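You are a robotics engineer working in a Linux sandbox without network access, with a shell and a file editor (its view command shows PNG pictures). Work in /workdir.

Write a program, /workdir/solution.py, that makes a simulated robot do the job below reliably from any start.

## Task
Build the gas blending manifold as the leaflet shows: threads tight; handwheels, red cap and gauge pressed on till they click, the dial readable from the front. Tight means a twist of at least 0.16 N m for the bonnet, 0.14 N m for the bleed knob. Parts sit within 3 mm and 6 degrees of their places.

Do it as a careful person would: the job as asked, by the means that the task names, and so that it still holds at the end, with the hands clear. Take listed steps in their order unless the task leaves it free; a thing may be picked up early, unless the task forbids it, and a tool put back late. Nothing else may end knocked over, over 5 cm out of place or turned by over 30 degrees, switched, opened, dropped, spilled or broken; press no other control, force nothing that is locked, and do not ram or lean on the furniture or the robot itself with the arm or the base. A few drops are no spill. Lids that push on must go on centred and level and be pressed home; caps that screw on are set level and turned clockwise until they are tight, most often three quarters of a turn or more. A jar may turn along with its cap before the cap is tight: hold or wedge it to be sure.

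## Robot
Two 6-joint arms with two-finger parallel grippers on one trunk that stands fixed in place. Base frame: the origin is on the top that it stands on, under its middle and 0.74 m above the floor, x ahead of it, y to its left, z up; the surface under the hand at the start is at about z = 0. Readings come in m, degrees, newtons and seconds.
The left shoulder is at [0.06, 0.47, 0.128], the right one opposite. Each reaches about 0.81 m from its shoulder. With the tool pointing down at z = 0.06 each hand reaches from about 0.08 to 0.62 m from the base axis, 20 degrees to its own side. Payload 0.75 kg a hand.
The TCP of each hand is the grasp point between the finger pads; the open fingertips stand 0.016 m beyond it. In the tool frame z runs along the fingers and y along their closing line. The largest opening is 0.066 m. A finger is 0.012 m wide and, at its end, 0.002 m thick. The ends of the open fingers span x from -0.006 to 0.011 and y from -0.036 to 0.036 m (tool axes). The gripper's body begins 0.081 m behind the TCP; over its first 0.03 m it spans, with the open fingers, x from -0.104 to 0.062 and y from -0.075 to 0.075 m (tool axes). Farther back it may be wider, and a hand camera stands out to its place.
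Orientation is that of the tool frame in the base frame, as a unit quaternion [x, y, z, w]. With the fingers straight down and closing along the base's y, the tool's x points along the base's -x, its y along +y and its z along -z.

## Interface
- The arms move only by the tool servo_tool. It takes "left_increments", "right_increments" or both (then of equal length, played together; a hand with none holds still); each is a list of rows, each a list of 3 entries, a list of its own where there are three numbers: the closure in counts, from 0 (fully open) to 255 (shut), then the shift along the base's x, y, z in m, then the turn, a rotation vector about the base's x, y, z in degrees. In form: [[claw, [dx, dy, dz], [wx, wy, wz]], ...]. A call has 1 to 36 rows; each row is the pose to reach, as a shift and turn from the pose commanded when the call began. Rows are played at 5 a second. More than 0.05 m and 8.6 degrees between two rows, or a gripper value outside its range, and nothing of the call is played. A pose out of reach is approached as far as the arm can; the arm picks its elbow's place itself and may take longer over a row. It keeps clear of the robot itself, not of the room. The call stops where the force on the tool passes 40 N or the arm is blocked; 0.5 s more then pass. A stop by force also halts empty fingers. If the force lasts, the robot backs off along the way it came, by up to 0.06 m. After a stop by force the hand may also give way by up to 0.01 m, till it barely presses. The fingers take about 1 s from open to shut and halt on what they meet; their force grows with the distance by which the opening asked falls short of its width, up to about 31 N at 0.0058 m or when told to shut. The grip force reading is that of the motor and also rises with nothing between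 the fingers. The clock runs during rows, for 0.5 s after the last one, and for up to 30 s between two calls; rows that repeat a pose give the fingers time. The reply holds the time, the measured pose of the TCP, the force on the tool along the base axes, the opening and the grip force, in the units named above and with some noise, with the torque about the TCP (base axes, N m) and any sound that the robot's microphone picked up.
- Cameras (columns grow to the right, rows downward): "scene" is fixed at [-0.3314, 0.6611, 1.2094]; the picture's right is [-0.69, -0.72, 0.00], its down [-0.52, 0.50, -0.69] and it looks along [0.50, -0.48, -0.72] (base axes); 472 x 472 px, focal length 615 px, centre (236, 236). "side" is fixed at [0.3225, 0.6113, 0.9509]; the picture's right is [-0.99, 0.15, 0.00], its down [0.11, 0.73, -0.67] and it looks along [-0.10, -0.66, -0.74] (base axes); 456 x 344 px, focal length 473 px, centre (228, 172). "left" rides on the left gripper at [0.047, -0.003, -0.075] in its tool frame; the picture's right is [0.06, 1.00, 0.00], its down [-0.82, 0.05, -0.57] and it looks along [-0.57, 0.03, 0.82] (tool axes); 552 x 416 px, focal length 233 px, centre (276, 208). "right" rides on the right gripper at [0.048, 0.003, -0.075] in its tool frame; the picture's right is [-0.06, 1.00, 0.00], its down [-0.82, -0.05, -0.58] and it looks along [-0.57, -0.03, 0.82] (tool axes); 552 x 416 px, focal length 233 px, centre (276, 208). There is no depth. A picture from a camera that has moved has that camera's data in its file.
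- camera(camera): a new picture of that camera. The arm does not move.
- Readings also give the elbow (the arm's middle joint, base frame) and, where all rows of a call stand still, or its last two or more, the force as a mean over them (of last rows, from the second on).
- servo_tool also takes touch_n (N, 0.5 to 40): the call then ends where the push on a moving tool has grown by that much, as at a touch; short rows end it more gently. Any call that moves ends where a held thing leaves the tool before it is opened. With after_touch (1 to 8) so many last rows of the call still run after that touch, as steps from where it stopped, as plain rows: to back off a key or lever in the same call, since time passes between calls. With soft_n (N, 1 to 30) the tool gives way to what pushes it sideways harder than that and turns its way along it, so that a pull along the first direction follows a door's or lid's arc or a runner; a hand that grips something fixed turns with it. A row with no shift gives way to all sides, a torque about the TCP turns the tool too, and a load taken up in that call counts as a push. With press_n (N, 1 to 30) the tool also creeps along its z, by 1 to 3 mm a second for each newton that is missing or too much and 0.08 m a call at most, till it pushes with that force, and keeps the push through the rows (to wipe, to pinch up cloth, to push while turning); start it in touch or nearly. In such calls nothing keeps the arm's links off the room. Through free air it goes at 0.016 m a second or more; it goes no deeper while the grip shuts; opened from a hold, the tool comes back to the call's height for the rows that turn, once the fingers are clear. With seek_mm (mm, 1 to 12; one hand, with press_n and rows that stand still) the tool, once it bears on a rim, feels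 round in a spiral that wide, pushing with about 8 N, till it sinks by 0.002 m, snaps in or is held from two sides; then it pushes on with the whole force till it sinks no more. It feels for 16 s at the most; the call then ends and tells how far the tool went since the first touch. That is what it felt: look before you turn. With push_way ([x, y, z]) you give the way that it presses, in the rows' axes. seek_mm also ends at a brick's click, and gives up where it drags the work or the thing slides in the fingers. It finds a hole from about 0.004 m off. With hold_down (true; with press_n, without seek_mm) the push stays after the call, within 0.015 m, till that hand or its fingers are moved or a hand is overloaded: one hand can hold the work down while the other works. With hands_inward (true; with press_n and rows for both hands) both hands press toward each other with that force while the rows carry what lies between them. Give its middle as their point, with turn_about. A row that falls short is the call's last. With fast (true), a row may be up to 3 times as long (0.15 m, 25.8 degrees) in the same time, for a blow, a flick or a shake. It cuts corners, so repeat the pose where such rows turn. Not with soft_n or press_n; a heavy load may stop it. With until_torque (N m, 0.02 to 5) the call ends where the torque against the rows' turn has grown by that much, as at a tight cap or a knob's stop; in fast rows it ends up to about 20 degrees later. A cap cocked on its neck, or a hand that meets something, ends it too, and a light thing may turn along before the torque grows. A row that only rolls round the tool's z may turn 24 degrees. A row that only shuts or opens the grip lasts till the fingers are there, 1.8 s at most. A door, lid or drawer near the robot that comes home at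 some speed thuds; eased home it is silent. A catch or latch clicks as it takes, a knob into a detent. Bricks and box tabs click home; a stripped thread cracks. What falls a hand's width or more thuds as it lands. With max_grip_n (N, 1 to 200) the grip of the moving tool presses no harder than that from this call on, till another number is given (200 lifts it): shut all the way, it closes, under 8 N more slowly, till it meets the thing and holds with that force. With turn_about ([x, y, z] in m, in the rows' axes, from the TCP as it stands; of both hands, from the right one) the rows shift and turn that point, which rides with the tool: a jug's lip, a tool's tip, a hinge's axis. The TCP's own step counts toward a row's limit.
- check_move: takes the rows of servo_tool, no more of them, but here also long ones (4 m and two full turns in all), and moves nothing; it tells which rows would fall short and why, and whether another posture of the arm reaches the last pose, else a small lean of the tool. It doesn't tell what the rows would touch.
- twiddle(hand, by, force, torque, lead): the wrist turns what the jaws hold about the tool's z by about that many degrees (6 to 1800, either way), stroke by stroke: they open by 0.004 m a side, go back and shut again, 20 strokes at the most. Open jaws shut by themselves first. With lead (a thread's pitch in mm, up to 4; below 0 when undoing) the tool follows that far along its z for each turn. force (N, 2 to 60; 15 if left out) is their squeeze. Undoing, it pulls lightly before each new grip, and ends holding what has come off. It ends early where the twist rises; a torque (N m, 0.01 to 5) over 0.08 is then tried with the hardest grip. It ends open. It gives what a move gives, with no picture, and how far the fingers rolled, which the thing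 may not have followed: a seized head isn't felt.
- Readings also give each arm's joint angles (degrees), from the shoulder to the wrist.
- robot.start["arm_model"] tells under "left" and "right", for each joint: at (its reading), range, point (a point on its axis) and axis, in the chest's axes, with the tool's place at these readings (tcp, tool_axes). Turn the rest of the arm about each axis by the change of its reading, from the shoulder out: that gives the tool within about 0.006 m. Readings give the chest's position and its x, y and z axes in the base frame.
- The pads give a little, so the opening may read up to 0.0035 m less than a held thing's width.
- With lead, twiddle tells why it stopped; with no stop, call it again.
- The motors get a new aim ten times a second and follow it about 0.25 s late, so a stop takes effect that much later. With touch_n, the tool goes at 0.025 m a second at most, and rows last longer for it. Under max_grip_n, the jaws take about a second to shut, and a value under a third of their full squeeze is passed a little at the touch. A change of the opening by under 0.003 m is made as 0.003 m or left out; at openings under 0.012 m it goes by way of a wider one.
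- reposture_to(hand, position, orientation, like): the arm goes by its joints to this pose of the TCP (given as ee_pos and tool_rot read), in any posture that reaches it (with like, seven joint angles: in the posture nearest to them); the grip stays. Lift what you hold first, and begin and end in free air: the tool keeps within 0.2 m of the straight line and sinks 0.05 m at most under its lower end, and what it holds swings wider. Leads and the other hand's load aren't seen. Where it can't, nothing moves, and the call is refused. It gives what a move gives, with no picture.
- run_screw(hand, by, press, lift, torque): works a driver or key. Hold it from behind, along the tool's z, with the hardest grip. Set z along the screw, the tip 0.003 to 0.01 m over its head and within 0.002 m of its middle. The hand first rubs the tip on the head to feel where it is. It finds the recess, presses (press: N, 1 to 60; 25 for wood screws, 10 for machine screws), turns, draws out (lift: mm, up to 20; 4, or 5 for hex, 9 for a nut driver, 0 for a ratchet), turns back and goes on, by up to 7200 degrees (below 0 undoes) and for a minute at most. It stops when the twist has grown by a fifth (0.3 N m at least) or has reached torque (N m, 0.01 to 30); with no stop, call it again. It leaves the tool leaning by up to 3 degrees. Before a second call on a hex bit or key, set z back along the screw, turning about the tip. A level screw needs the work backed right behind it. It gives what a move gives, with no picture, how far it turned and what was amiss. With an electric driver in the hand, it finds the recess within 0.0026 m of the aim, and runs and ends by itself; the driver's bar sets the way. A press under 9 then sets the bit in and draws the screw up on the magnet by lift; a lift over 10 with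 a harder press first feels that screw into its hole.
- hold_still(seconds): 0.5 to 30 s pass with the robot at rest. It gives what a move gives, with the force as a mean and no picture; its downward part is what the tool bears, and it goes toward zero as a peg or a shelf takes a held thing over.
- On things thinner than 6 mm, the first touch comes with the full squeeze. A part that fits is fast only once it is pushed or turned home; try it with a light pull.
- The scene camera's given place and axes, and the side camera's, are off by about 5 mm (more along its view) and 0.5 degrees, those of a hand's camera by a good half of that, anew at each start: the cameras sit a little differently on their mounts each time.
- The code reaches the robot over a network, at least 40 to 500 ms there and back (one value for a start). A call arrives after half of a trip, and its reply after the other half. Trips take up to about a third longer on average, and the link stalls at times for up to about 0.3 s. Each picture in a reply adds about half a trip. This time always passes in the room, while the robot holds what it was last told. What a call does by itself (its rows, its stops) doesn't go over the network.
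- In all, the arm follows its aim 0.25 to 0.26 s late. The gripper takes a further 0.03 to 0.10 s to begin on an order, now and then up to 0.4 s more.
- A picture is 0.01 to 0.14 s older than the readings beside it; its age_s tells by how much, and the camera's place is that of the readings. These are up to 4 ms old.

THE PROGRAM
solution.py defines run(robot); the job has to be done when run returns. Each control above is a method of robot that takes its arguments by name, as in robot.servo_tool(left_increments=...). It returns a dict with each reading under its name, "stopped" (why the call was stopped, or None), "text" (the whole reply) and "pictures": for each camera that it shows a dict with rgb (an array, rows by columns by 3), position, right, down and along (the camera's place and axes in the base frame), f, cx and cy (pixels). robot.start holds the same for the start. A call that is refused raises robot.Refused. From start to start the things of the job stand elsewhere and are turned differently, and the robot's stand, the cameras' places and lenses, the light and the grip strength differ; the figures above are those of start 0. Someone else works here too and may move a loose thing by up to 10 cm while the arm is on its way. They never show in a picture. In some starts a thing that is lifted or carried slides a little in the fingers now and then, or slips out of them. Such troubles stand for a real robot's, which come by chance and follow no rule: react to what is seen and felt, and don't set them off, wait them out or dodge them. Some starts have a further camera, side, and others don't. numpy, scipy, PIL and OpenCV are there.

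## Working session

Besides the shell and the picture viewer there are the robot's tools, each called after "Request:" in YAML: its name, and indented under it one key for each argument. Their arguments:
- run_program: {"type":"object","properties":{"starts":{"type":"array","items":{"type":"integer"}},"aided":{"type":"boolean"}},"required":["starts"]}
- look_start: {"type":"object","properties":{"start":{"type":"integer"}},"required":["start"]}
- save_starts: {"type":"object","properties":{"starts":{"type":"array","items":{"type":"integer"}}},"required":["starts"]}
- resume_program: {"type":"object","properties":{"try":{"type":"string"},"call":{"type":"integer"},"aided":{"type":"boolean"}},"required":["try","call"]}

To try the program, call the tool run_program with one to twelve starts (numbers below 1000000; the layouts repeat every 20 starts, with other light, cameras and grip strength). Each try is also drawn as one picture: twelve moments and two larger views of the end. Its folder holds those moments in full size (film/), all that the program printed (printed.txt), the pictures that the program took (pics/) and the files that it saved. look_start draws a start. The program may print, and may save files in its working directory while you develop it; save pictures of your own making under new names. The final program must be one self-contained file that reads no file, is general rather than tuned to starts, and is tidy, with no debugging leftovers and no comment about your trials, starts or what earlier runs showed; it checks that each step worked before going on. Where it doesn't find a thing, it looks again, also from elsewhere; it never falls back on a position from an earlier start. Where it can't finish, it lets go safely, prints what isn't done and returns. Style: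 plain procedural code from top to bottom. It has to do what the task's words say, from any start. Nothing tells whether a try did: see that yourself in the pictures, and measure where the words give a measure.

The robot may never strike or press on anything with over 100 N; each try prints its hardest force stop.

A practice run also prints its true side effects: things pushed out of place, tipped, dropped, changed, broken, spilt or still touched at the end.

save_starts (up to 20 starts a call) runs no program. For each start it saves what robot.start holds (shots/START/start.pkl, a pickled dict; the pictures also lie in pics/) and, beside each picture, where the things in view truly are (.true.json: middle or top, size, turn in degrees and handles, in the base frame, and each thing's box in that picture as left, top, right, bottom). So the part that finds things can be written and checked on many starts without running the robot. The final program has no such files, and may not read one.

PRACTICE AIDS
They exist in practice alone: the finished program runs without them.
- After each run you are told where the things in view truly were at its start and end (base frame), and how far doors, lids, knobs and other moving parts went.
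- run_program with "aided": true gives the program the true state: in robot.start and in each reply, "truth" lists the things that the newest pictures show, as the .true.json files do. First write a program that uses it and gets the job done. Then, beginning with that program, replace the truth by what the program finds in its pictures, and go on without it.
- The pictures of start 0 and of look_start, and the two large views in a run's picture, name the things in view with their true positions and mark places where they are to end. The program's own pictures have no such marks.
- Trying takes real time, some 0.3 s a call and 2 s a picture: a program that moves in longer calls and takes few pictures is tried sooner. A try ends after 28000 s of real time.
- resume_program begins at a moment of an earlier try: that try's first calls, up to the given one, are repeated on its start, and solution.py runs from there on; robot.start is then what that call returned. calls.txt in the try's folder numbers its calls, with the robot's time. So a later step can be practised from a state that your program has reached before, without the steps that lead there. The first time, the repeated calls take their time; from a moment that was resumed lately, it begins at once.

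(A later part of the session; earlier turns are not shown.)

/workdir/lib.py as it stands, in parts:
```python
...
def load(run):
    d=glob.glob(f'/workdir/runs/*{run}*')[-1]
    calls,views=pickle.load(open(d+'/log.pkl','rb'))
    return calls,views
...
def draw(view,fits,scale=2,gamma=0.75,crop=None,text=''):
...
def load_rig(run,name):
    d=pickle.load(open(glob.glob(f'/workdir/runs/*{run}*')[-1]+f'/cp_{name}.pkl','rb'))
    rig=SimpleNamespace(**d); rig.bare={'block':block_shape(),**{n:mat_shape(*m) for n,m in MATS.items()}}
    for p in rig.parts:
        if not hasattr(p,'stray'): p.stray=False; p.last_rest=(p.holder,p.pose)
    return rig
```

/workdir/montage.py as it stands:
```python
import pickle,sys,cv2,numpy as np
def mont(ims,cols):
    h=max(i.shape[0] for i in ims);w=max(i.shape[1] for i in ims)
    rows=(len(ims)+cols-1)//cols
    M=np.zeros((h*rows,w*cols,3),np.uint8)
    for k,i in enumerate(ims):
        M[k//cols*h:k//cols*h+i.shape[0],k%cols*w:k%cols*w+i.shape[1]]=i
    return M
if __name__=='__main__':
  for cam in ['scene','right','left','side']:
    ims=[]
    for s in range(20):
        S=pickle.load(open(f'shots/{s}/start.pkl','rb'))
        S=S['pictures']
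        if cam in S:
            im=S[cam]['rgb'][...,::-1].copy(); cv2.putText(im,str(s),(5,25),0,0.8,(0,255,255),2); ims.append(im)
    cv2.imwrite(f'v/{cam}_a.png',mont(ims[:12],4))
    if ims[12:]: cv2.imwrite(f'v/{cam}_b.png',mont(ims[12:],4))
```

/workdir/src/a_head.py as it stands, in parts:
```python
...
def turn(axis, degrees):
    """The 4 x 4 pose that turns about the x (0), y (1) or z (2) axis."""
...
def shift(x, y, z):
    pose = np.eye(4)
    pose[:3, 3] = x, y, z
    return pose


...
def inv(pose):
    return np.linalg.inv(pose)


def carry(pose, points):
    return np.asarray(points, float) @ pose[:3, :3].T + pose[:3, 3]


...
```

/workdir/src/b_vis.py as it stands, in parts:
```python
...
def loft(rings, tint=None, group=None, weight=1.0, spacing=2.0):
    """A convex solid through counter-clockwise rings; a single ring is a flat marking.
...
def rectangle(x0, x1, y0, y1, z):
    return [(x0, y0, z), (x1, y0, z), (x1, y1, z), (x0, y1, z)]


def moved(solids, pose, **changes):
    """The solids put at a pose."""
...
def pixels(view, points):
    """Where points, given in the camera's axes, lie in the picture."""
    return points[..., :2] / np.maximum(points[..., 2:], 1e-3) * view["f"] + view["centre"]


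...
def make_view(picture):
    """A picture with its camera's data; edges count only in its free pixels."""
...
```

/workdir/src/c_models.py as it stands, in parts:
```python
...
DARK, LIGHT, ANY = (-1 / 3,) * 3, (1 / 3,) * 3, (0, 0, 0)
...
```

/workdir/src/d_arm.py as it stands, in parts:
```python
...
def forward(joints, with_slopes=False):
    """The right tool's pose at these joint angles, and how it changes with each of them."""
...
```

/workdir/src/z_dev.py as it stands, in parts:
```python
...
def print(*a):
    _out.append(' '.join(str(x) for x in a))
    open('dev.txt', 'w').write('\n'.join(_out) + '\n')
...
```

```bash
cd /workdir && cat src/j_mount.py src/k_run.py src/z_dev.py; for f in x11.py x13.py x15.py; do echo "## $f"; cat $f; done; cat lib.py; cat stats.py
```

```text
# ---------------------------------------------------------------- putting a part in its place

SLIDES = [shift(0, 0, z) for z in (0, -2, -4, -6, 2)]


def sight_block(rig, view, focus, reaches=(6, 3, 2)):
    """The block's pose in a picture."""
    block = locate(rig, view, "block", focus, reaches)
    if block is None:
        rediscover(rig, "block")
        raise Trouble("the block is not where it was")
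    return block


def choose_hold(rig, part, y):
    """The tool's pose, in the block's axes, that holds the part on its axis at height zero."""
    width, rest = GRIPS[part.kind][0], HEIGHTS[part.kind][3]
    vertical = part.pose[2, 2] < -0.99
    best = sum(THREADS[part.kind][1:]) if vertical and part.kind in THREADS else 0 if vertical else 30
    yaws = [part.grip_yaw] if part.kind == "gauge" else range(best - 180, best + 180, 15)
    foot = rig.places["block"] @ shift(0, y, rest)
    options = [(abs(yaw - best) / 2, foot @ turn(2, yaw) @ inv(part.pose)) for yaw in yaws]
    return heading(inv(foot) @ choose(rig, options, width + 14, rise=CARRY_HEIGHT + 5 - rest) @ part.pose)


def hover(rig, part, y):
    """Brings the held part over its place, and gives the axis of that place as seen from there."""
    top, yaw = HEIGHTS[part.kind][0], choose_hold(rig, part, y)

    def hold(block, height):
        return block @ shift(0, y, height) @ turn(2, yaw) @ inv(part.pose)

    rise_clear(rig)
    travel(rig, hold(rig.places["block"], CARRY_HEIGHT + 5), hold(rig.places["block"], max(top + 25, 105)))
    for first in True, False:
        check_hold(rig, part)
        view = look(rig)
        block = sight_block(rig, view, (0, y, top), (6, 3, 2) if first else (3, 2))
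        track(rig, view, part, SLIDES, (0.5, 2, 2))
        if first:
            sink(rig, hold(block, top + 10), part.pose[:3, 3], 0.7)
    return block @ shift(0, y, 0) @ turn(2, yaw)


def next_aim(misses):
    """The likeliest place of the opening, beside where it was seen, after the part has caught at some places."""
    grid = np.mgrid[-3:3.1:0.2, -3:3.1:0.2].reshape(2, -1).T
    belief = np.exp(-0.5 * np.square(grid / (1.1, 0.8)).sum(1))
    for miss in misses:
        belief *= 1 - 0.85 * np.exp(-0.5 * np.square((grid - miss) / 0.7).sum(1))
    return grid[belief.argmax()]


def insert(rig, part, y):
    """Lowers the held part into its place; where it catches on a rim, it is lifted and tried a little aside."""
    axis = hover(rig, part, y)
    _, rim, passed, rest, _ = HEIGHTS[part.kind]
    rig.clicked, misses = False, []
    lower(rig, part, axis, np.zeros(2), rim + 5.5, 15)
    for _ in range(9):
        aim = next_aim(misses)
        foot = lower(rig, part, axis, aim, max(rest, passed - 3) if part.kind in DROPPED_IN else rest - 4)
        if foot[2] < passed:
            note('PASSED', part.kind, len(misses), foot); track(rig, look(rig), SimpleNamespace(**vars(part)), SLIDES, (0.5, 2, 2)) #dev
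            if part.kind in DROPPED_IN:
                lower(rig, part, axis, foot[:2], rest, 5)
            return axis @ turn(2, heading(rig.places["block"]) - heading(axis))
        note('BLOCKED', part.kind, foot, 'aim', aim) #dev
        misses.append(foot[:2])
        aside = axis[:3, :2] @ (next_aim(misses) - foot[:2])
        move(rig, shift(0, 0, 3) @ tool_pose(rig), shift(*aside + (0, 0, 3.5)) @ tool_pose(rig), relax=False, trust=0.5)
    raise Trouble(f"the {part.kind} does not go in")


def press(rig, part):
    """Pushes the held part down harder and harder till it clicks."""
    stiffness = np.radians([43, 285, 227, 10, 37, 10])
    start = rig.joints
    torques = np.degrees(forward(start + rig.offsets, True)[1][2]) * -1e-3
    for force in range(8, 41, 4):
        if rig.clicked:
            return
        aim = start + torques * force / stiffness
        reply = play_rows(rig, [aim] * 3)
        rig.slack = -SAG if reply["stopped"] else aim - rig.joints
        note('  push', force, gap(forward(start), forward(rig.joints)), reply.get('right_mean force'), round(rig.opening, 1), extra(reply)) #dev
        if reply["stopped"] or np.linalg.norm(gap(forward(start), forward(rig.joints))[:3]) > 5:
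            break
    if not rig.clicked:
        raise Trouble(f"the {part.kind} does not click")


def tighten(rig):
    """Raises the twist in small steps, and tells whether the thread withstands it."""
    twists = []
    for _ in range(14):
        aim = rig.joints + rig.slack + [0, 0, 0, 0, 0, 1.2]
        twists.append(play_rows(rig, [aim])["right_moment"][2])
        rig.slack = aim - rig.joints
        note(f'  tighten {rig.joints[5]:.1f}', rig.reply['right_moment'], extra(rig.reply)) #dev
        if sum(twists[-2:]) / 2 > 0.28:
            return True
    return np.mean(twists[-4:]) > 0.22


def screw(rig, part, axis):
    """Turns a part that sits on its thread stroke by stroke till it is tight."""
    pitch, middle, half = THREADS[part.kind]
    home, y = HEIGHTS[part.kind][4], part.pose[1, 3]

    def yaw():
        return middle + wrap(heading(inv(axis) @ tool_pose(rig)) - 180 - middle)

    most = 360 * ((part.pose[2, 3] - home) / pitch + 2.5)
    for _ in range(int(most / (2 * half)) + 2):
        if rig.claw == 255:
            before, by = rig.joints[5], yaw() - middle + half
            down = pitch * by / 360 + 0.1
            reply = move(rig, *[shift(0, 0, -k * down) @ tool_pose(rig) @ turn(2, by * k) for k in (0.5, 1)],
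                         relax=False, trust=0, until_torque=0.15)
            part.pose = shift(0, y, max(home, part.pose[2, 3] - pitch * (rig.joints[5] - before) / 360))
            note(f'  turned {rig.joints[5] - before:.0f}', part.pose[2, 3].round(1), (inv(axis) @ tool_pose(rig) @ inv(grip_pose(part.kind, 0, 0)))[:3, 3], reply['right_contact_force'], reply['right_moment'], round(rig.opening, 1), extra(reply)) #dev
            if reply["stopped"] and tighten(rig):
                return
            set_claw(rig, GRIPS[part.kind][0] + 14)
        start, foot = yaw(), axis @ shift(0, 0, part.pose[2, 3])
        move(rig, *[foot @ grip_pose(part.kind, start + (middle + half - start) * k, 0) for k in (0.5, 1)], fast=True)
        set_claw(rig, 0)
    part.in_place = False
    raise Trouble(f"the {part.kind} does not get tight")


def measure(rig, view, part):
    """The block's pose in a picture, and the height of a part in its place on it (None if it is not there)."""
    block = sight_block(rig, view, part.pose[:3, 3])
    pose, share = fit_part(view, part.kind, [block @ part.pose @ shift(0, 0, z) for z in (0, 3, 6, -3)],
                           (0.5, 0.5, 3, 2, 2, 0.1), screens=screens_round(rig, view, part, "block", block))
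    pose = inv(block) @ pose
    there = share > 0.3 and np.linalg.norm((pose - part.pose)[:2, 3]) < 3 and slant(pose) < 6
    return block, pose[2, 3] if there else None


def inspect(rig, part, limit=np.inf):
    """The height of a part in its place; while it is not seen there below a limit, it looks from other sides."""
    spot = carry(rig.places["block"] @ part.pose, (0, 0, MIDDLES[part.kind]))
    heights = []
    for side in range(3):
        view = overlook(rig, spot, 150, aslant=side == 1) if side else look(rig)
        heights += [height for height in measure(rig, view, part)[1:] if height is not None]
        if heights and heights[-1] < limit:
            break
    if not heights:
        lose(part, rig.places["block"] @ part.pose, "is not in its place")
    return min(heights)


def reach_for_thread(rig, part):
    """Brings the open fingers, pointing down, round a part that sits on its thread, and gives its axis."""
    y, grip = part.pose[1, 3], grip_pose(part.kind, THREADS[part.kind][1], 0)
    rig.claw = claw_counts(GRIPS[part.kind][0] + 14)
    rise_clear(rig)
    travel(rig, rig.places["block"] @ part.pose @ shift(0, 0, 50) @ grip)
    for above in 10, 0:
        block, height = measure(rig, look(rig), part)
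        if height is not None:
            part.pose = shift(0, y, height)
        elif above:
            part.pose = shift(0, y, inspect(rig, part))
            travel(rig, rig.places["block"] @ part.pose @ shift(0, 0, 50) @ grip)
        move(rig, block @ part.pose @ shift(0, 0, above) @ grip, stride=12)
    return block @ shift(0, y, 0)


def mount(rig, part, y):
    """Takes a part from wherever it is to its place, makes it fast and checks it."""
    *_, rest, home = HEIGHTS[part.kind]
    pressed, axis = part.kind not in DROPPED_IN and part.kind not in THREADS, None
    if not part.in_place:
        take(rig, part)
        axis = insert(rig, part, y)
        if pressed:
            press(rig, part)
        part.holder, part.in_place = "block", True
        part.pose = shift(0, y, rest if part.kind in THREADS else home)
        if part.kind not in THREADS or tool_pose(rig)[2, 2] > -0.995:
            let_go(rig, part)
            axis = None
    if part.kind in THREADS:
        screw(rig, part, reach_for_thread(rig, part) if axis is None else axis)
        let_go(rig, part)
    limit = np.inf if pressed else home + 2.5
    height = inspect(rig, part, limit)
    if height > limit:
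        part.pose, part.in_place = shift(0, y, height), part.kind in THREADS
        raise Trouble(f"the {part.kind} is not down in its place")
    part.pose = shift(0, y, home)


# ---------------------------------------------------------------- the job

STEPS = ([(kind, y, f"{gas} {kind}") for kind in ("seat", "stem", "packing", "bonnet") for gas, y in VALVES.items()]
         + [(WHEELS[gas], y, f"{gas} handwheel") for gas, y in VALVES.items()]
         + [("knob", BLEED, "bleed knob"), ("cap", OUTLET, "red cap"), ("gauge", GAUGE, "gauge")])


def back_off(rig, part):
    """Gets the hand out of the work after a mishap, with the part if it is still in the fingers."""
    if part.holder == "hand" and not holds(rig, part):
        part.holder, part.pose = None, tool_pose(rig)
    if part.holder != "hand":
        set_claw(rig, max(rig.opening, GRIPS[part.kind][0]) + 14)
    rise_clear(rig)


def do_step(rig, kind, y):
    """Mounts one part, and tries again after a mishap."""
    part = next(part for part in rig.parts if part.kind == kind and not part.in_place)
    for attempt in range(8):
        try:
            if attempt:
                back_off(rig, part)
            return mount(rig, part, y)
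        except Trouble as trouble:
            print(f"Mishap: {trouble}.")
            look(rig) #dev
    back_off(rig, part)
    raise Trouble(f"the {kind} could not be mounted")


def withdraw(rig):
    """Puts down what the hand still holds, and takes the hand clear of the work."""
    for part in rig.parts:
        if part.holder == "hand":
            set_down(rig, part)
    rise_clear(rig)
    rig.claw = 0
    travel(rig, upright(300, -250, 260, 0))


def run(robot):
    rig, to_do = new_rig(robot), list(STEPS)
    try:
        survey(rig)
        checkpoint(rig, 'survey') #dev
        while to_do:
            note('=====', *to_do[0][:2], 't', rig.reply['t']) #dev
            do_step(rig, *to_do[0][:2])
            checkpoint(rig, f'{to_do[0][0]}{to_do[0][1]:.0f}'.replace(' ', '')); dump() #dev
            to_do.pop(0)
    except Trouble as trouble:
        print(f"Giving up: {trouble}.")
    try:
        withdraw(rig)
    except Trouble as trouble:
        print(f"The hand could not be taken clear: {trouble}.")
    print("Not done: " + ", ".join(name for *_, name in to_do) + "." if to_do else "The manifold is built.")


# ================================================================ dev harness
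import pickle, time
np.set_printoptions(precision=2, suppress=True, linewidth=200)
DEV = SimpleNamespace(calls=[], views=[], n=0, t0=time.time(), fits=[], verbose=True, shares=[])
_print = print
_out = []
def print(*a):
    _out.append(' '.join(str(x) for x in a))
    open('dev.txt', 'w').write('\n'.join(_out) + '\n')
class Logged:
    def __init__(s, r): s.r = r; s.start = r.start; s.Refused = r.Refused
    def __getattr__(s, name):
        def call(**k):
            o = getattr(s.r, name)(**k); DEV.n += 1
            DEV.calls.append((name, k, {a: b for a, b in o.items() if a != 'pictures'}))
            return o
        return call
_look = look
def look(rig):
    v = _look(rig); v['n'] = DEV.n; v['fits'] = []; v['opening'] = rig.opening; v['lens'] = rig.lens; DEV.views.append(v); return v
def keep_fit(view, f):
    if 'fits' in view: view['fits'].append(dict(pose=f['pose'], share=f['share'], length=f['length'], hit=f['hit'].astype(np.float16), line=dict(points=f['line']['points'].astype(np.float32))))
def dump():
    keep = ('rgb', 'read', 'f', 'centre', 'joints', 'camera', 'n', 'fits', 'opening', 'lens')
    pickle.dump((DEV.calls, [{k: v[k] for k in keep} for v in DEV.views]), open('log.pkl', 'wb'))
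def checkpoint(rig, name):
    d = {k: v for k, v in vars(rig).items() if k not in ('robot', 'bare', 'reply')}
    pickle.dump(d, open(f'cp_{name}.pkl', 'wb')); print('checkpoint', name, 'call', DEV.n + getattr(DEV, 'base', 0))
def extra(reply):
    return ' | '.join(l for l in reply['text'].split('\n') if not l.startswith(('t:', 'left', 'right_', 'chest', 'right joints')))
def state(rig, tag=''):
    r = rig.reply
    print(f"[{DEV.n}] t={r['t']} {tag} pos", tool_pose(rig)[:3, 3], 'F', r.get('right_mean force', r['right_contact_force']), 'M', r['right_moment'], 'w', round(rig.opening, 1), r['right_gripper_force'], extra(r))
_run = run
def run(robot):
    try:
        main(Logged(robot))
    except Exception:
        import traceback; print(traceback.format_exc())
    finally:
        dump(); _print(_out[-1][-150:] if _out else '', 'real time', round(time.time() - DEV.t0))
def resume(robot, path):
    rig = new_rig(robot)
    d = pickle.load(open(path, 'rb')); vars(rig).update(d); take_reading(rig, robot.start)
    return rig
def note(*a):
    print(f'[{DEV.n} v{len(DEV.views) - 1}]', *a)
def truth(rig, word='', camera='right'):
    r = rig.robot.camera(camera=camera)
    if camera != 'right' and camera in r['pictures']:
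        cv2.imwrite(f'{camera}_{DEV.n}.png', np.asarray(r['pictures'][camera]['rgb'])[..., ::-1])
    return [(t['name'], t['centre'], t['yaw'], t['tilt']) for t in r.get('truth', []) if word in str(t)]
## x11.py
def main(robot):
    _run(robot)
    note('END', DEV.calls[-1][2].get('t'), [l[8:50] for l in _out if 'Mishap' in l], 'blocked', sum('BLOCKED' in l for l in _out), _out[-1][:40])
    open('shares.txt', 'w').write(repr(DEV.shares))
## x13.py
def main(robot):
    STEPS[:] = [STEPS[17], STEPS[15], STEPS[16]]
    _run(robot)
    note('END', DEV.calls[-1][2].get('t'), [l[8:50] for l in _out if 'Mishap' in l], 'blocked', sum('BLOCKED' in l for l in _out), _out[-1][:40])
    open('shares.txt', 'w').write(repr(DEV.shares))
## x15.py
class Done(Exception): pass
PLAN = ['gauge', 'gauge', 'gauge', 'knob', 'cap']
def main(robot):
    global insert
    rig = new_rig(robot)
    rnd = np.random.default_rng(int(abs(robot.start['pictures']['scene']['position'][0]) * 1e6) + SEED)
    survey(rig); results = []
    real_insert = insert
    for n, kind in enumerate(PLAN):
        last = kind not in PLAN[n + 1:]
        y = dict(gauge=GAUGE, knob=BLEED, cap=OUTLET).get(kind, -15)
        flag = [True]
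        def insert(rig, part, y):
            if flag[0]:
                flag[0] = False
                pose = tool_pose(rig); mid = carry(pose @ part.pose, (0, 0, MIDDLES[kind]))
                tilt = rnd.choice([0, 1, 1]) * rnd.uniform(15, 45)
                goal = shift(*mid + (*rnd.uniform(-15, 15, 2), -rnd.uniform(0, 30))) @ turn(2, rnd.uniform(-25, 25)) @ shift(*-mid) @ pose
                lean = shift(*mid) @ nudge(np.r_[0, 0, 0, pose[:3, 1] * tilt * (-1 if pose[2, 2] < -0.95 else 1)]) @ shift(*-mid) @ goal
                if posture(lean) is not None: travel(rig, lean)
                set_claw(rig, GRIPS[kind][0] + 8); set_claw(rig, 0); note('SABOTAGE', round(tilt)); checkpoint(rig, f'drop{n}')
                raise Trouble('dropped')
            if last and kind in ('gauge', 'cap'): return real_insert(rig, part, y)
            note('HELD', slant(part.pose), part.grip_yaw); look(rig)
            if last: set_down(rig, part); find(rig, part)
            raise Done()
        note('=====', kind, 't', rig.reply['t']); t0 = rig.reply['t']
        try: do_step(rig, kind, y); ok = 'ok'
        except Done: ok = 'ok'
        except Trouble as e: ok = 'FAIL ' + str(e)
        results.append((kind, ok, round(rig.reply['t'] - t0))); dump()
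        for p in rig.parts:
            if p.holder is None: p.holder = 'gone'; p.in_place = True
        if ok != 'ok': PLAN[n + 1:] = [k for k in PLAN[n + 1:] if k != kind]
    withdraw(rig); look(rig)
    note('END', results)
SEED = 0
import glob,pickle,sys
for f in sorted(glob.glob('/workdir/src/[a-y]_*.py')): exec(compile(open(f).read(),f,'exec'))
DEV=SimpleNamespace(verbose=False,shares=[],views=[]);note=lambda *a:None;keep_fit=lambda *a:None
from montage import mont
np.set_printoptions(precision=2,suppress=True,linewidth=180)
def load(run):
    d=glob.glob(f'/workdir/runs/*{run}*')[-1]
    calls,views=pickle.load(open(d+'/log.pkl','rb'))
    return calls,views
def revive(v):
    v['smooth']=cv2.GaussianBlur(v['rgb'].astype(np.float32),(0,0),0.7);v['free']=np.ones(v['rgb'].shape[:2],np.uint8);v['load']=[];v['screens']=moved(hand_screens(v['opening']),inv(v['lens']));return v
def draw(view,fits,scale=2,gamma=0.75,crop=None,text=''):
    im=(255*(view['rgb'][...,::-1]/255.)**gamma).astype(np.uint8)
    im=cv2.resize(im,None,fx=scale,fy=scale,interpolation=cv2.INTER_CUBIC)
    for f in fits:
        l=f['line'] if 'line' in f else f
        hit=f.get('hit',np.ones(len(l['points'])))
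        for p,h in zip(pixels(view,l['points']),hit):
            cv2.circle(im,tuple(np.round(((p+.5)*scale-.5)*8).astype(int).tolist()),4 if scale<3 else 7,(0,255,0) if h>0.4 else (255,0,255),-1,cv2.LINE_AA,3)
    if crop is not None:
        c=((np.array(crop[:2])+.5)*scale).astype(int); r=int(crop[2]*scale)
        im=cv2.copyMakeBorder(im,r,r,r,r,cv2.BORDER_CONSTANT); c=np.clip(c,0,[im.shape[1]-2*r,im.shape[0]-2*r]); im=im[c[1]:c[1]+2*r,c[0]:c[0]+2*r]
    im=im[::-1,::-1].copy(); cv2.putText(im,text,(4,16),0,0.5,(0,255,255),1,cv2.LINE_AA)
    return im
def show(run,idx,cols=4,scale=4,r=55,fits=True,at=(3.7,0,22),out='v/a.png',gamma=0.75):
    calls,views=load(run); ims=[]
    for i in idx:
        v=views[i]; c=pixels(v,carry(inv(v['lens']),at))
        ims.append(draw(v,v['fits'] if fits else [],scale,gamma,crop=(*c,r),text=f"{i} n{v['n']}"))
    cv2.imwrite(out,mont(ims,cols))

def load_rig(run,name):
    d=pickle.load(open(glob.glob(f'/workdir/runs/*{run}*')[-1]+f'/cp_{name}.pkl','rb'))
    rig=SimpleNamespace(**d); rig.bare={'block':block_shape(),**{n:mat_shape(*m) for n,m in MATS.items()}}
    for p in rig.parts:
        if not hasattr(p,'stray'): p.stray=False; p.last_rest=(p.holder,p.pose)
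    return rig
import sys,re,glob
for d in sorted(sum([glob.glob(f'runs/*{a}*') for a in sys.argv[1:]],[])):
    L=open(d+'/dev.txt').read().split('\n'); print('##',d)
    out=[];cur=None;after=False
    for l in L:
        if '=====' in l: cur=l.split('===== ')[1].split(' t ')[0]; after=False; out.append([cur])
        if 'in hand' in l: after=True; n=0
        if after and '  fit ' in l:
            m=re.search(r'(\d\.\d\d)/\d+ \[(.*?)\]',l); v=[float(x) for x in m.group(2).split()]
            out[-1].append(f"{m.group(1)}:x{v[0]:+.1f} z{v[2]:+.1f} r{v[4]:+.1f}"); n+=1
            if n==3: after=False
        if 'BLOCKED' in l or 'Trying' in l or 'NOT LOC' in l: out[-1].append(l[:70])
    for o in out: print('  ',' | '.join(o))
```

```bash
cd /workdir && ls runs | tail -12; ls shots | head -30; ls shots/8 shots/8/pics; cat shots/8/pics/*scene*.true.json | head -c 3000
```

```text
026_start19
026_start4
027_start0
027_start1
027_start2
027_start5
027_start6
027_start7
028_start10
028_start12
028_start8
028_start9
0
1
10
11
12
13
14
15
16
17
18
19
2
3
4
5
6
7
8
9
shots/8:
pics
start.pkl

shots/8/pics:
000_left.json
000_left.png
000_left.true.json
000_right.json
000_right.png
000_right.true.json
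000_scene.json
000_scene.png
000_scene.true.json
000_side.json
000_side.png
000_side.true.json
{"time_s": 0.0, "things": [{"name": "manifold block", "centre": [0.32, -0.238, 0.033], "size": [0.336, 0.096, 0.065], "yaw": -102.0, "tilt": 0, "foot_top_z": [0.0, 0.065], "box": [115, 185, 259, 318]}, {"name": "valve seat", "centre": [0.248, 0.1, 0.017], "size": [0.012, 0.012, 0.019], "yaw": -90.0, "tilt": 0, "foot_top_z": [0.008, 0.027], "box": [131, 397, 140, 408]}, {"name": "valve stem", "centre": [0.306, 0.1, 0.024], "size": [0.014, 0.014, 0.033], "yaw": -90.0, "tilt": 0, "foot_top_z": [0.008, 0.041], "box": [101, 380, 110, 394]}, {"name": "stem packing", "centre": [0.366, 0.1, 0.02], "size": [0.015, 0.015, 0.005], "yaw": -90.0, "tilt": 0, "foot_top_z": [0.017, 0.022], "box": [70, 371, 80, 380]}, {"name": "valve seat", "centre": [0.248, 0.045, 0.017], "size": [0.012, 0.012, 0.019], "yaw": -90.0, "tilt": 0, "foot_top_z": [0.008, 0.027], "box": [148, 369, 156, 381]}, {"name": "valve stem", "centre": [0.306, 0.045, 0.024], "size": [0.014, 0.014, 0.033], "yaw": -90.0, "tilt": 0, "foot_top_z": [0.008, 0.041], "box": [118, 354, 127, 368]}, {"name": "stem packing", "centre": [0.366, 0.045, 0.02], "size": [0.015, 0.015, 0.005], "yaw": -90.0, "tilt": 0, "foot_top_z": [0.017, 0.022], "box": [88, 345, 97, 354]}, {"name": "valve seat", "centre": [0.248, -0.01, 0.017], "size": [0.012, 0.012, 0.019], "yaw": -90.0, "tilt": 0, "foot_top_z": [0.008, 0.027], "box": [164, 344, 172, 355]}, {"name": "valve stem", "centre": [0.306, -0.01, 0.024], "size": [0.014, 0.014, 0.033], "yaw": -90.0, "tilt": 0, "foot_top_z": [0.008, 0.041], "box": [135, 329, 143, 342]}, {"name": "stem packing", "centre": [0.366, -0.01, 0.02], "size": [0.015, 0.015, 0.005], "yaw": -90.0, "tilt": 0, "foot_top_z": [0.017, 0.022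], "box": [105, 321, 114, 329]}, {"name": "bonnet", "centre": [0.248, -0.473, 0.025], "size": [0.026, 0.026, 0.034], "yaw": -90.0, "tilt": 0, "foot_top_z": [0.008, 0.042], "box": [264, 169, 277, 188]}, {"name": "black handwheel", "centre": [0.312, -0.535, 0.018], "size": [0.04, 0.04, 0.02], "yaw": -90.0, "tilt": 0, "foot_top_z": [0.008, 0.028], "box": [245, 146, 264, 163]}, {"name": "bonnet", "centre": [0.248, -0.535, 0.025], "size": [0.026, 0.026, 0.034], "yaw": -90.0, "tilt": 0, "foot_top_z": [0.008, 0.042], "box": [275, 151, 287, 170]}, {"name": "green handwheel", "centre": [0.312, -0.597, 0.018], "size": [0.04, 0.04, 0.02], "yaw": -90.0, "tilt": 0, "foot_top_z": [0.008, 0.028], "box": [256, 130, 274, 147]}, {"name": "bonnet", "centre": [0.248, -0.597, 0.025], "size": [0.026, 0.026, 0.034], "yaw": -90.0, "tilt": 0, "foot_top_z": [0.008, 0.042], "box": [285, 135, 298, 153]}, {"name": "orange handwheel", "centre": [0.312, -0.473, 0.018], "size": [0.04, 0.04, 0.02], "yaw": -90.0, "tilt": 0, "foot_top_z": [0.008, 0.028], "box": [234, 163, 253, 181]}]}# notes (dev only)
```

View /workdir/start0/pics/000_scene.png

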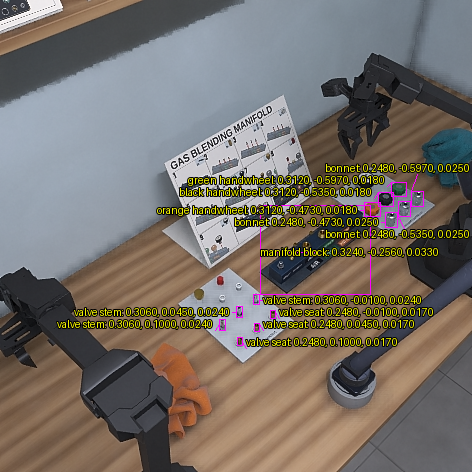

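```bash
cd /workdir && cat > t45.py <<'E'
from lib import *
# leaflet plane check: overlay a model on scene pictures
ims=[]
for s in range(20):
    st=pickle.load(open(f'shots/{s}/start.pkl','rb'))
    v=make_view(st['pictures']['scene'])
    cam=v['read']
    def ray(u): return cam[:3,:3]@np.r_[(np.array(u)-v['centre'])/v['f'],1]
    if s==0:
        for u in [(210,268),(161,230),(312,185)]:
            r=ray(u);print(cam[:3,3]-r*cam[2,3]/r[2])
        for u in [(163,160),(283,94)]:
            r=ray(u)
            for z in (200,230,250,280): print(u,cam[:3,3]+r*(z-cam[2,3])/r[2])
    print(s,list(st['pictures']),cam[:3,3],v['f'],v['rgb'].shape)
E
python t45.py; grep -n "stopped\|Mishap\|=====" runs/028_start8/dev.txt | head -40
```

```text
[464.41  -7.08   0.  ]
[659.04  -1.67   0.  ]
[ 496.06 -440.41    0.  ]
(163, 160) [687.56 -53.7  200.  ]
(163, 160) [657.28 -32.46 230.  ]
(163, 160) [637.09 -18.3  250.  ]
(163, 160) [606.8    2.95 280.  ]
(283, 94) [ 680.84 -495.72  200.  ]
(283, 94) [ 650.76 -461.34  230.  ]
(283, 94) [ 630.7  -438.42  250.  ]
(283, 94) [ 600.62 -404.04  280.  ]
0 ['scene', 'right', 'left', 'side'] [-331.4  661.1 1209.4] 614.7 (472, 472, 3)
1 ['scene', 'right', 'left', 'side'] [216.7 827.4 678.6] 648.4 (472, 472, 3)
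2 ['scene', 'right', 'left', 'side'] [-126.2  522.7  325. ] 560.8 (472, 472, 3)
3 ['scene', 'right', 'left', 'side'] [-136.9  135.1  878. ] 458.7 (472, 472, 3)
4 ['scene', 'right', 'left', 'side'] [-421.2  793.7 1035.9] 623.6 (472, 472, 3)
5 ['scene', 'right', 'left', 'side'] [-385.4  789.4 1059.9] 633.2 (472, 472, 3)
6 ['scene', 'right', 'left', 'side'] [-157.1  568.4  887.1] 648.4 (472, 472, 3)
7 ['scene', 'right', 'left', 'side'] [-225.   379.4  993.6] 648.4 (472, 472, 3)
8 ['scene', 'right', 'left', 'side'] [-96.8 474.  993.7] 648.4 (472, 472, 3)
9 ['scene', 'right', 'left', 'side'] [-156.8  486.6  958.1] 622.4 (472, 472, 3)
10 ['scene', 'right', 'left', 'side'] [-188.2  477.5  949. ] 641.3 (472, 472, 3)
11 ['scene', 'right', 'left', 'side'] [-201.6  276.8 1455.5] 648.4 (472, 472, 3)
12 ['scene', 'right', 'left', 'side'] [-164.1  557.9  897.5] 648.4 (472, 472, 3)
13 ['scene', 'right', 'left', 'side'] [-348.6  479.2  826.2] 591.9 (472, 472, 3)
14 ['scene', 'right', 'left', 'side'] [ 361.8 -144.1 1562. ] 648.4 (472, 472, 3)
15 ['scene', 'right', 'left', 'side'] [-391.4  505.8  773. ] 599.0 (472, 472, 3)
16 ['scene', 'right', 'left', 'side'] [-248.3  517.   877.7] 635.2 (472, 472, 3)
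17 ['scene', 'right', 'left', 'side'] [-372.5  563.2  711.5] 607.8 (472, 472, 3)
18 ['scene', 'right', 'left', 'side'] [  44.1 -916.3  721.7] 556.2 (472, 472, 3)
19 ['scene', 'right', 'left', 'side'] [-282.5  526.8  838. ] 648.4 (472, 472, 3)
1:[12 v5] ===== gauge t 21.3
16:Mishap: dropped.
36:Mishap: the black wheel is not where it was.
84:[95 v33] ===== gauge t 224.4
87:Mishap: dropped.
137:[148 v49] ===== gauge t 350.3
140:Mishap: dropped.
178:[186 v59] ===== knob t 405.1
192:Mishap: dropped.
201:Mishap: the knob is not where it was.
226:Mishap: the arm was stopped: stopped in row 18 (right hand): the force on the tool passed its limit at 40 N (the readings are from after the stop); the commanded pose is now the measured one.
265:[271 v87] ===== cap t 573.3
278:Mishap: dropped.
344:Mishap: a move was refused (row 1 steps farther than a row can; nothing moved).
```

```bash
cd /workdir && cat > t46.py <<'E'
from lib import *
ims=[]
for run in ('028_start8','028_start9','028_start12'):
    calls,views=load(run)
    for i in (0,1,3):
        ims.append(draw(views[i],[],1,text=f'{run} {i}'))
cv2.imwrite('v/a.png',mont(ims,3))
E
python t46.py; sed -n 192,262p runs/028_start8/dev.txt | cut -c1-260
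```

```text
Mishap: dropped.
[201 v64]   chose 90 of which risk 0 at [399.48  54.84 101.34] yaw 57 lean 30 [57. 37. 63. -0. 49.  0.]
[203 v65] sight valve mat 0.77/276 [ 0.79  0.43  0.17  0.26 -0.02 -0.05]
[203 v65]   fit knob 0.84/151 [ 1.52  1.95  0.03 -0.11 -0.08 -0.  ] 
[203 v65]   chose 90 of which risk 0 at [368.88   6.47 152.8 ] yaw 57 lean 30 [57. 23. 77. -0. 50.  0.]
[206 v66] sight valve mat 0.81/585 [ 0.68  0.1   0.58  0.35 -0.1  -0.07]
[206 v66]   chose 0 of which risk 0 at [416.07  78.44  36.89] yaw 57 lean 30 [57. 48. 56. -0. 46.  0.]
[208 v67] NOT LOCATED valve mat 0.46/253
[208 v67]   fit knob 0.06/152 [ 0.13 -0.17  0.    0.    0.01  0.  ] 
Mishap: the knob is not where it was.
[211 v68]   chose 90 of which risk 0 at [402.41  57.36 101.37] yaw 57 lean 30 [57. 38. 62.  0. 50. -0.]
[213 v69] sight valve mat 0.81/264 [-0.49 -0.21  0.02  0.29  0.01  0.09]
[213 v69]   fit knob 0.05/152 [ 0.01  0.23  0.    0.   -0.01 -0.  ] 
[213 v69]   chose 45 of which risk 0 at [381.62  25.28 198.63] yaw 57 lean 15 [57. 45. 28.  0. 93. -0.]
[216 v70]   spotted [(0.86, [410.0, 50.0, 24.0], 0), (0.86, [410.0, 50.0, 24.0], 0), (0.86, [410.0, 50.0, 24.0], 0), (0.56, [500.0, -63.0, 12.0], 90), (0.55, [413.0, 54.0, 14.0], 180)]
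[216 v70]   chose 45 of which risk 0 at [405.8   44.02 106.42] yaw 56 lean 15 [56. 50. 35. -0. 80. -0.]
[218 v71]   spotted [(0.86, [409.0, 51.0, 24.0], 0), (0.41, [411.0, 54.0, 20.0], 90), (0.38, [410.0, 53.0, 20.0], 90), (0.37, [412.0, 54.0, 14.0], 180), (0.36, [411.0, 54.0, 20.0], 90)]
[218 v71]   spotted [(0.88, [409.0, 51.0, 23.0], 1), (0.87, [409.0, 51.0, 23.0], 1), (0.87, [409.0, 51.0, 23.0], 1), (0.87, [409.0, 51.0, 23.0], 1), (0.82, [409.0, 51.0, 23.0], 2)]
[218 v71]   chose 40 of which risk 0 at [381.13  42.73 101.52] yaw 16 lean 30 [ 65.  40.  59. -25.  63.  57.]
[219 v71]   chose 90 of which risk 0 at [479.15 -82.88  89.88] yaw 43 lean 30 [43. 27. 84. -0. 39.  0.]
[222 v72]   spotted [(0.47, [499.0, -61.0, 12.0], 90), (0.46, [499.0, -62.0, 12.0], 90), (0.43, [499.0, -74.0, 12.0], 90), (0.43, [504.0, -53.0, 12.0], 90), (0.42, [499.0, -65.0, 12.0], 90)]
[222 v72]   spotted [(0.53, [509.0, -61.0, 9.0], 69), (0.52, [497.0, -62.0, 15.0], 86), (0.51, [506.0, -63.0, 13.0], 72), (0.49, [497.0, -63.0, 15.0], 94), (0.43, [499.0, -69.0, 21.0], 49)]
[222 v72]   chose 40 of which risk 0 at [479.76 -61.95  87.3 ] yaw 2 lean 30 [ 52.  36.  69. -27.  58.  60.]
[225 v73]   spotted [(0.57, [518.0, -63.0, 12.0], 90), (0.5, [510.0, -55.0, 12.0], 90), (0.5, [514.0, -54.0, 12.0], 90), (0.49, [513.0, -64.0, 12.0], 90), (0.48, [510.0, -55.0, 12.0], 90)]
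[225 v73]   spotted [(0.71, [508.0, -55.0, 14.0], 88), (0.62, [497.0, -45.0, 9.0], 86), (0.53, [510.0, -55.0, 16.0], 90), (0.5, [509.0, -56.0, 13.0], 93), (0.49, [510.0, -58.0, 14.0], 73)]
[225 v73]   agreed [(0.4, 'P', 86, 100, 9), (0.38, 'P', 88, 96, 14), (0.38, '', 90, -83, 12), (0.38, 'P', 69, -179, 9), (0.38, '', 90, -94, 12), (0.37, '', 90, -83, 12), (0.36, '', 90, -86, 12)]
[225 v73]   chose 161 of which risk 26 at [204.55 197.72  79.8 ] yaw 78 lean 45 [78. 44. 61.  0. 30. -0.]
[228 v74]   spotted [(0.41, [214.0, 248.0, 12.0], 90), (0.38, [217.0, 245.0, 12.0], 90), (0.38, [222.0, 239.0, 12.0], 90), (0.36, [223.0, 240.0, 12.0], 90), (0.35, [216.0, 248.0, 12.0], 90)]
[228 v74]   spotted [(0.52, [219.0, 238.0, 11.0], 130), (0.46, [219.0, 252.0, 13.0], 68), (0.45, [217.0, 249.0, 15.0], 70), (0.43, [215.0, 239.0, 13.0], 111), (0.43, [223.0, 239.0, 12.0], 93)]
[228 v74]   chose 145 of which risk 20 at [208.89 190.75  78.82] yaw 77 lean 45 [77. 43. 64.  0. 28. -0.]
[230 v75]   spotted [(0.37, [220.0, 246.0, 12.0], 90), (0.36, [223.0, 240.0, 12.0], 90), (0.34, [224.0, 240.0, 12.0], 90), (0.33, [217.0, 244.0, 12.0], 90), (0.31, [215.0, 246.0, 12.0], 90)]
[230 v75]   spotted [(0.52, [224.0, 246.0, 13.0], 115), (0.45, [215.0, 250.0, 12.0], 81), (0.44, [219.0, 250.0, 14.0], 69), (0.43, [218.0, 244.0, 12.0], 98), (0.42, [232.0, 222.0, 15.0], 51)]
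[230 v75]   agreed [(0.45, 'P', 115, -44, 13), (0.39, '', 90, 153, 12), (0.39, 'P', 130, -117, 11), (0.39, 'P', 68, 115, 13), (0.39, 'P', 69, 113, 14), (0.37, 'P', 70, 119, 15), (0.37, '', 90, 108, 12)]
[230 v75]   chose 161 of which risk 31 at [532.99 -47.63  89.91] yaw 0 lean 30 [ 49.  48.  45. -24.  67.  54.]
Mishap: the arm was stopped: stopped in row 18 (right hand): the force on the tool passed its limit at 40 N (the readings are from after the stop); the commanded pose is now the measured one.
[234 v76]   chose 90 of which risk 0 at [401.93  57.14 101.37] yaw 57 lean 30 [57. 38. 62.  0. 50. -0.]
[236 v77] sight valve mat 0.81/250 [-0.11  0.16 -0.    0.28  0.01 -0.  ]
[236 v77]   fit knob 0.07/151 [-0.51  0.16 -0.   -0.01  0.    0.  ] 
[236 v77]   chose 45 of which risk 0 at [381.62  25.28 198.63] yaw 57 lean 15 [57. 45. 28.  0. 93. -0.]
[239 v78]   spotted [(0.85, [410.0, 51.0, 24.0], 0), (0.85, [410.0, 51.0, 24.0], 0), (0.85, [410.0, 51.0, 24.0], 0), (0.67, [511.0, -62.0, 12.0], 90), (0.66, [538.0, -52.0, 12.0], 90)]
[239 v78]   chose 90 of which risk 0 at [394.02  26.67 101.62] yaw 56 lean 30 [56. 32. 73.  0. 45. -0.]
[241 v79]   spotted [(0.82, [409.0, 52.0, 24.0], 0), (0.82, [409.0, 52.0, 24.0], 0), (0.48, [410.0, 53.0, 20.0], 90), (0.46, [411.0, 55.0, 20.0], 90), (0.45, [410.0, 53.0, 20.0], 90)]
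[241 v79]   spotted [(0.82, [409.0, 52.0, 24.0], 0), (0.82, [409.0, 52.0, 24.0], 0), (0.81, [409.0, 52.0, 24.0], 0), (0.79, [406.0, 48.0, 29.0], 48), (0.77, [407.0, 47.0, 29.0], 50)]
[241 v79]   chose 40 of which risk 0 at [381.46  43.61 101.64] yaw 16 lean 30 [ 65.  40.  59. -25.  63.  57.]
[244 v80]   spotted [(0.68, [409.0, 52.0, 24.0], 0), (0.45, [411.0, 53.0, 20.0], 90), (0.4, [411.0, 53.0, 20.0], 90), (0.38, [401.0, 56.0, 20.0], 90), (0.36, [412.0, 54.0, 20.0], 90)]
[244 v80]   spotted [(0.69, [409.0, 52.0, 24.0], 0), (0.68, [409.0, 52.0, 24.0], 0), (0.62, [405.0, 50.0, 29.0], 46), (0.61, [407.0, 52.0, 26.0], 53), (0.58, [405.0, 50.0, 29.0], 46)]
[244 v80]   agreed [(0.75, '', 0, 88, 24), (0.75, '', 0, -152, 24), (0.75, '', 0, 94, 24), (0.69, 'P', 0, 71, 24), (0.69, 'P', 0, 161, 24), (0.69, 'P', 0, 89, 24), (0.69, 'P', 0, 64, 24)]
[244 v80]   chose 45 of which risk 0 at [382.01  11.16 171.2 ] yaw 56 lean 15 [56. 37. 46.  0. 81. -0.]
[247 v81] sight valve mat 0.78/787 [ 0.7  -1.04  0.23  0.28 -0.12 -0.37]
[247 v81]   chose 0 of which risk 0 at [407.77  47.6   37.12] yaw 56 lean 30 [56. 41. 69. -0. 40.  0.]
[249 v82] sight valve mat 0.80/428 [-0.95  1.12 -0.12  0.3  -0.05  0.41]
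[249 v82]   fit knob 0.85/152 [ 0.03  0.12 -0.13 -0.31  0.11  0.09] 
[251 v83] sight valve mat 0.76/361 [-0.83 -0.33  0.34  0.19 -0.04 -0.15]
[251 v83]   fit knob 0.80/148 [ 0.17  0.46 -0.25 -0.24  0.08 16.39] 
[252 v83]    at [ 3.06 -3.89 -2.25  0.52 -0.95 -0.73]
[253] t=550.8 closed pos [408.8   45.23  35.63] F [-5.57, -7.27, -0.21] M [0.1, -0.14, -0.05] w 23.1 33.0 stops so far: 1, the hardest at 40 N
[254 v84]   fit knob 0.85/110 [ 0.19 -0.    0.    0.   -0.    0.  ] 
[254 v84] in hand [ 2.38  0.01  1.55 -0.    0.57  0.27] 56.207814978471816
[255 v84] HELD 149.42946943276525 56.207814978471816
[256 v85]   chose -7 of which risk 0 at [392.51  68.01  35.55] yaw 30 lean 31 [ 63.  46.  61. -22.  49.  44.]
[258 v86] sight valve mat 0.83/258 [ 0.5   0.23  0.87  0.21 -0.08 -0.01]
[258 v86]   fit knob 0.83/110 [-0.02 -0.   -0.    0.   -0.15  0.  ] 
[259 v86]   down [ 0.46 -1.62 18.96] [-0.8, 0.3, 2.9] [-0.22 -0.57] stops so far: 1, the hardest at 40 N
[260 v86]   down [ 0.28 -0.8   4.83] [-0.4, -2.4, 2.1] [-0.12  0.09] stops so far: 1, the hardest at 40 N
[261 v86]   down [0.01 0.05 0.79] [1.3, 1.3, 3.5] [-0.26  0.14] stops so far: 1, the hardest at 40 N
[262 v86]   down [ 0.67  0.98 -0.05] [2.5, 5.2, 7.1] [-0.06 -0.29] stops so far: 1, the hardest at 40 N
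[263 v86]   down [ 0.97  1.38 -0.03] [1.4, 3.6, 6.7] [ 0.38 -0.29] stops so far: 1, the hardest at 40 N
[264 v86]   down [ 0.88  1.32 -0.03] [3.2, 4.1, 4.6] [ 0.24 -0.32] stops so far: 1, the hardest at 40 N
[265 v86]   down [ 0.96  1.28 -0.03] [-2.0, -3.4, 5.7] [ 0.35 -0.3 ] stops so far: 1, the hardest at 40 N
[266 v86]   down [ 0.92  1.26 -0.05] [0.6, -0.3, 4.5] [ 0.35 -0.18] stops so far: 1, the hardest at 40 N
[268 v86]   chose 90 of which risk 0 at [383.23  47.   101.64] yaw 58 lean 30 [58. 34. 69.  0. 47. -0.]
```

View /workdir/v/a.png

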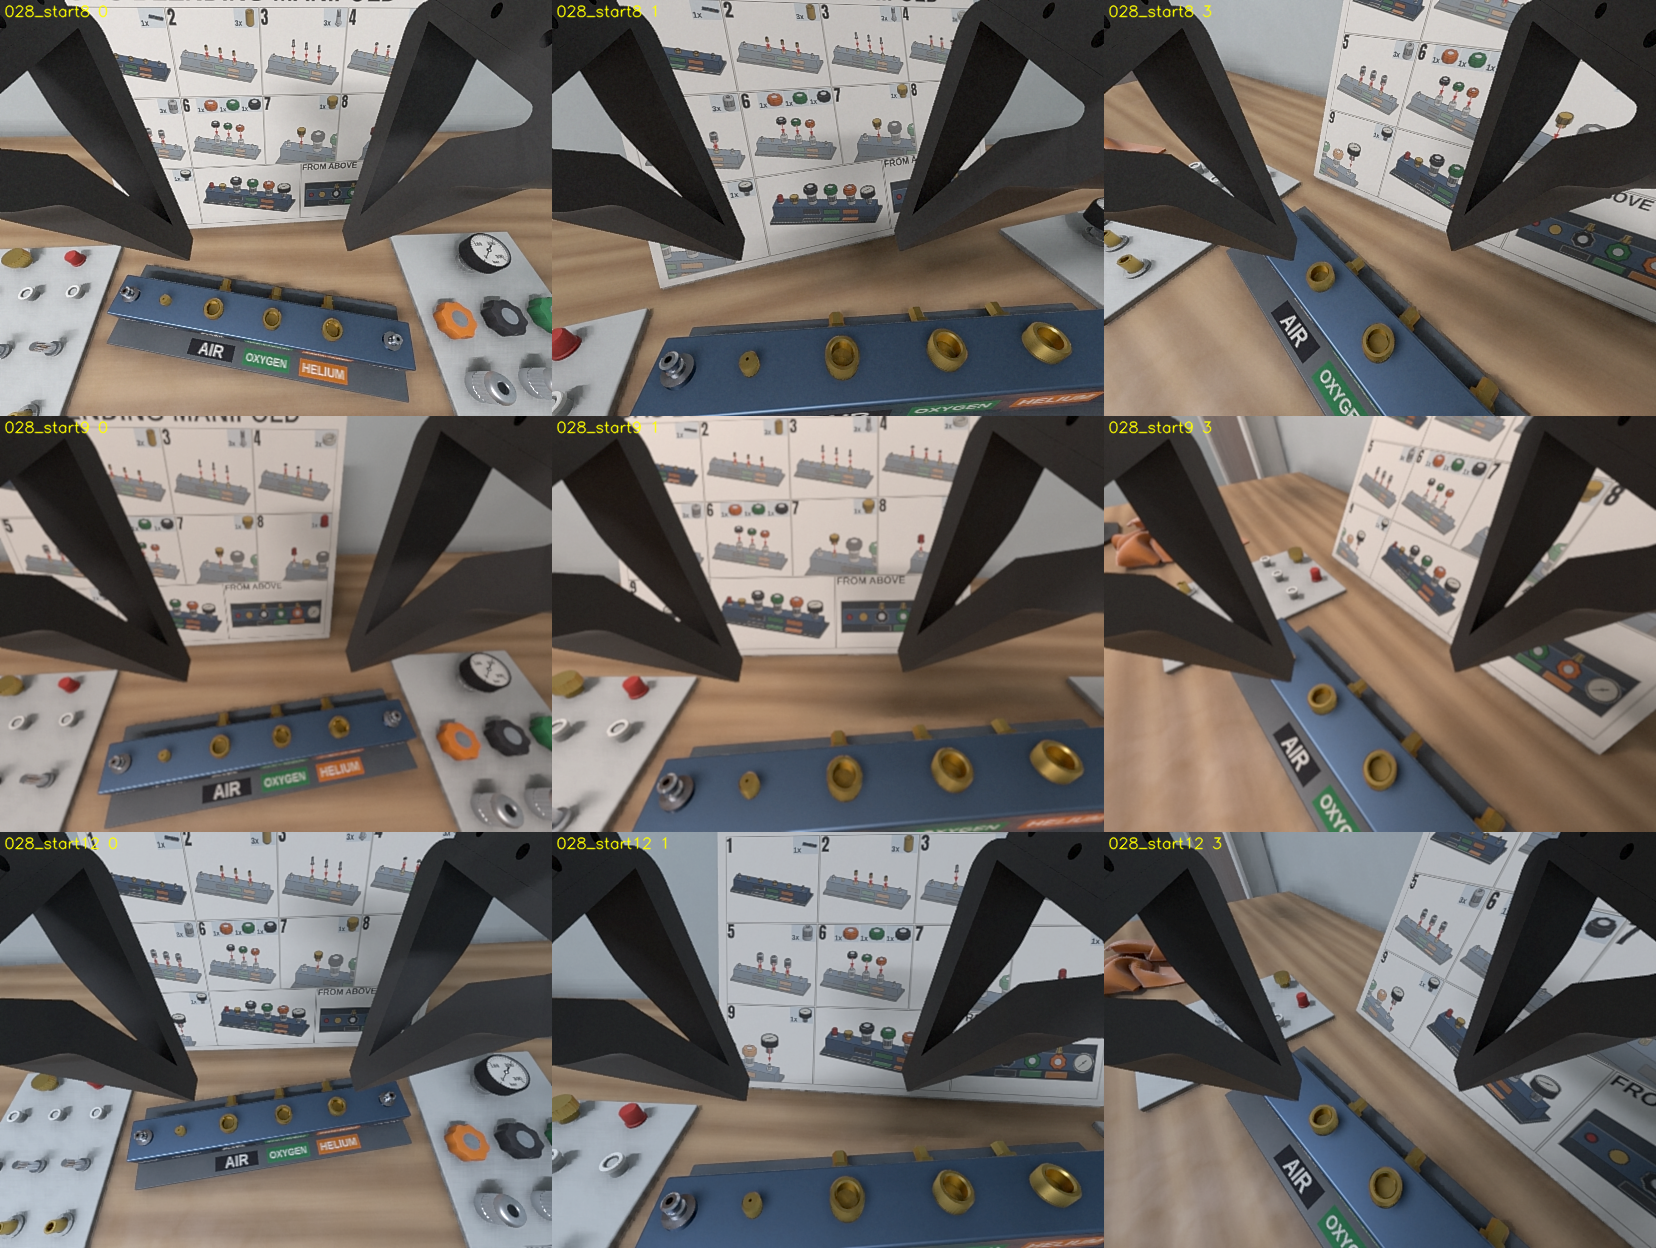

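```bash
cd /workdir && cat > t47.py <<'E'
from lib import *
def sheet(w,h,lean):
    return moved([loft([rectangle(0,h,-w/2,w/2,0)],ANY,spacing=4)],turn(1,lean-90))
def rect(v,pose,lean,s=2):
    a,b=np.meshgrid(np.arange(240,-240,-1/s),np.arange(320,-20,-1/s))
    P=carry(inv(v['camera'])@pose@turn(1,lean-90),np.c_[b.ravel(),a.ravel(),0*a.ravel()])
    at=pixels(v,P).reshape(*a.shape,2).astype(np.float32)
    return cv2.remap(v['rgb'][...,::-1].copy(),at,None,cv2.INTER_LINEAR)
def ground(v,u):
    cam=v['camera'];u=np.array([551,415])-u;r=cam[:3,:3]@np.r_[(u-v['centre'])/v['f'],1];return cam[:3,3]-r*cam[2,3]/r[2]
run='028_start9'
calls,views=load(run); rig=load_rig(run,'drop0')
for v in views: v['camera']=forward(v['joints']+rig.offsets)@rig.lens
print(ground(views[3],(1332-1104,557-416)),ground(views[3],(1603-1104,753-416)),ground(views[0],(329,638-416)),ground(views[0],(190,645-416)))
a,b=ground(views[3],(1332-1104,557-416)),ground(views[0],(329,638-416))
d=a-b;print(np.linalg.norm(d))
pose=shift(*(a+b)/2)@turn(2,np.degrees(np.arctan2(-d[0],d[1])))
ims=[rect(views[i],pose,lean,1) for lean in (15,20,25,30) for i in (0,1,3)]
cv2.imwrite('v/a.png',mont(ims,3))
E
python t47.py
```

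```text
[481.49  61.96   0.  ] [ 491.48 -363.86    0.  ] [ 485.16 -363.09    0.  ] [ 485.6  -139.18    0.  ]
425.06018064175794
```

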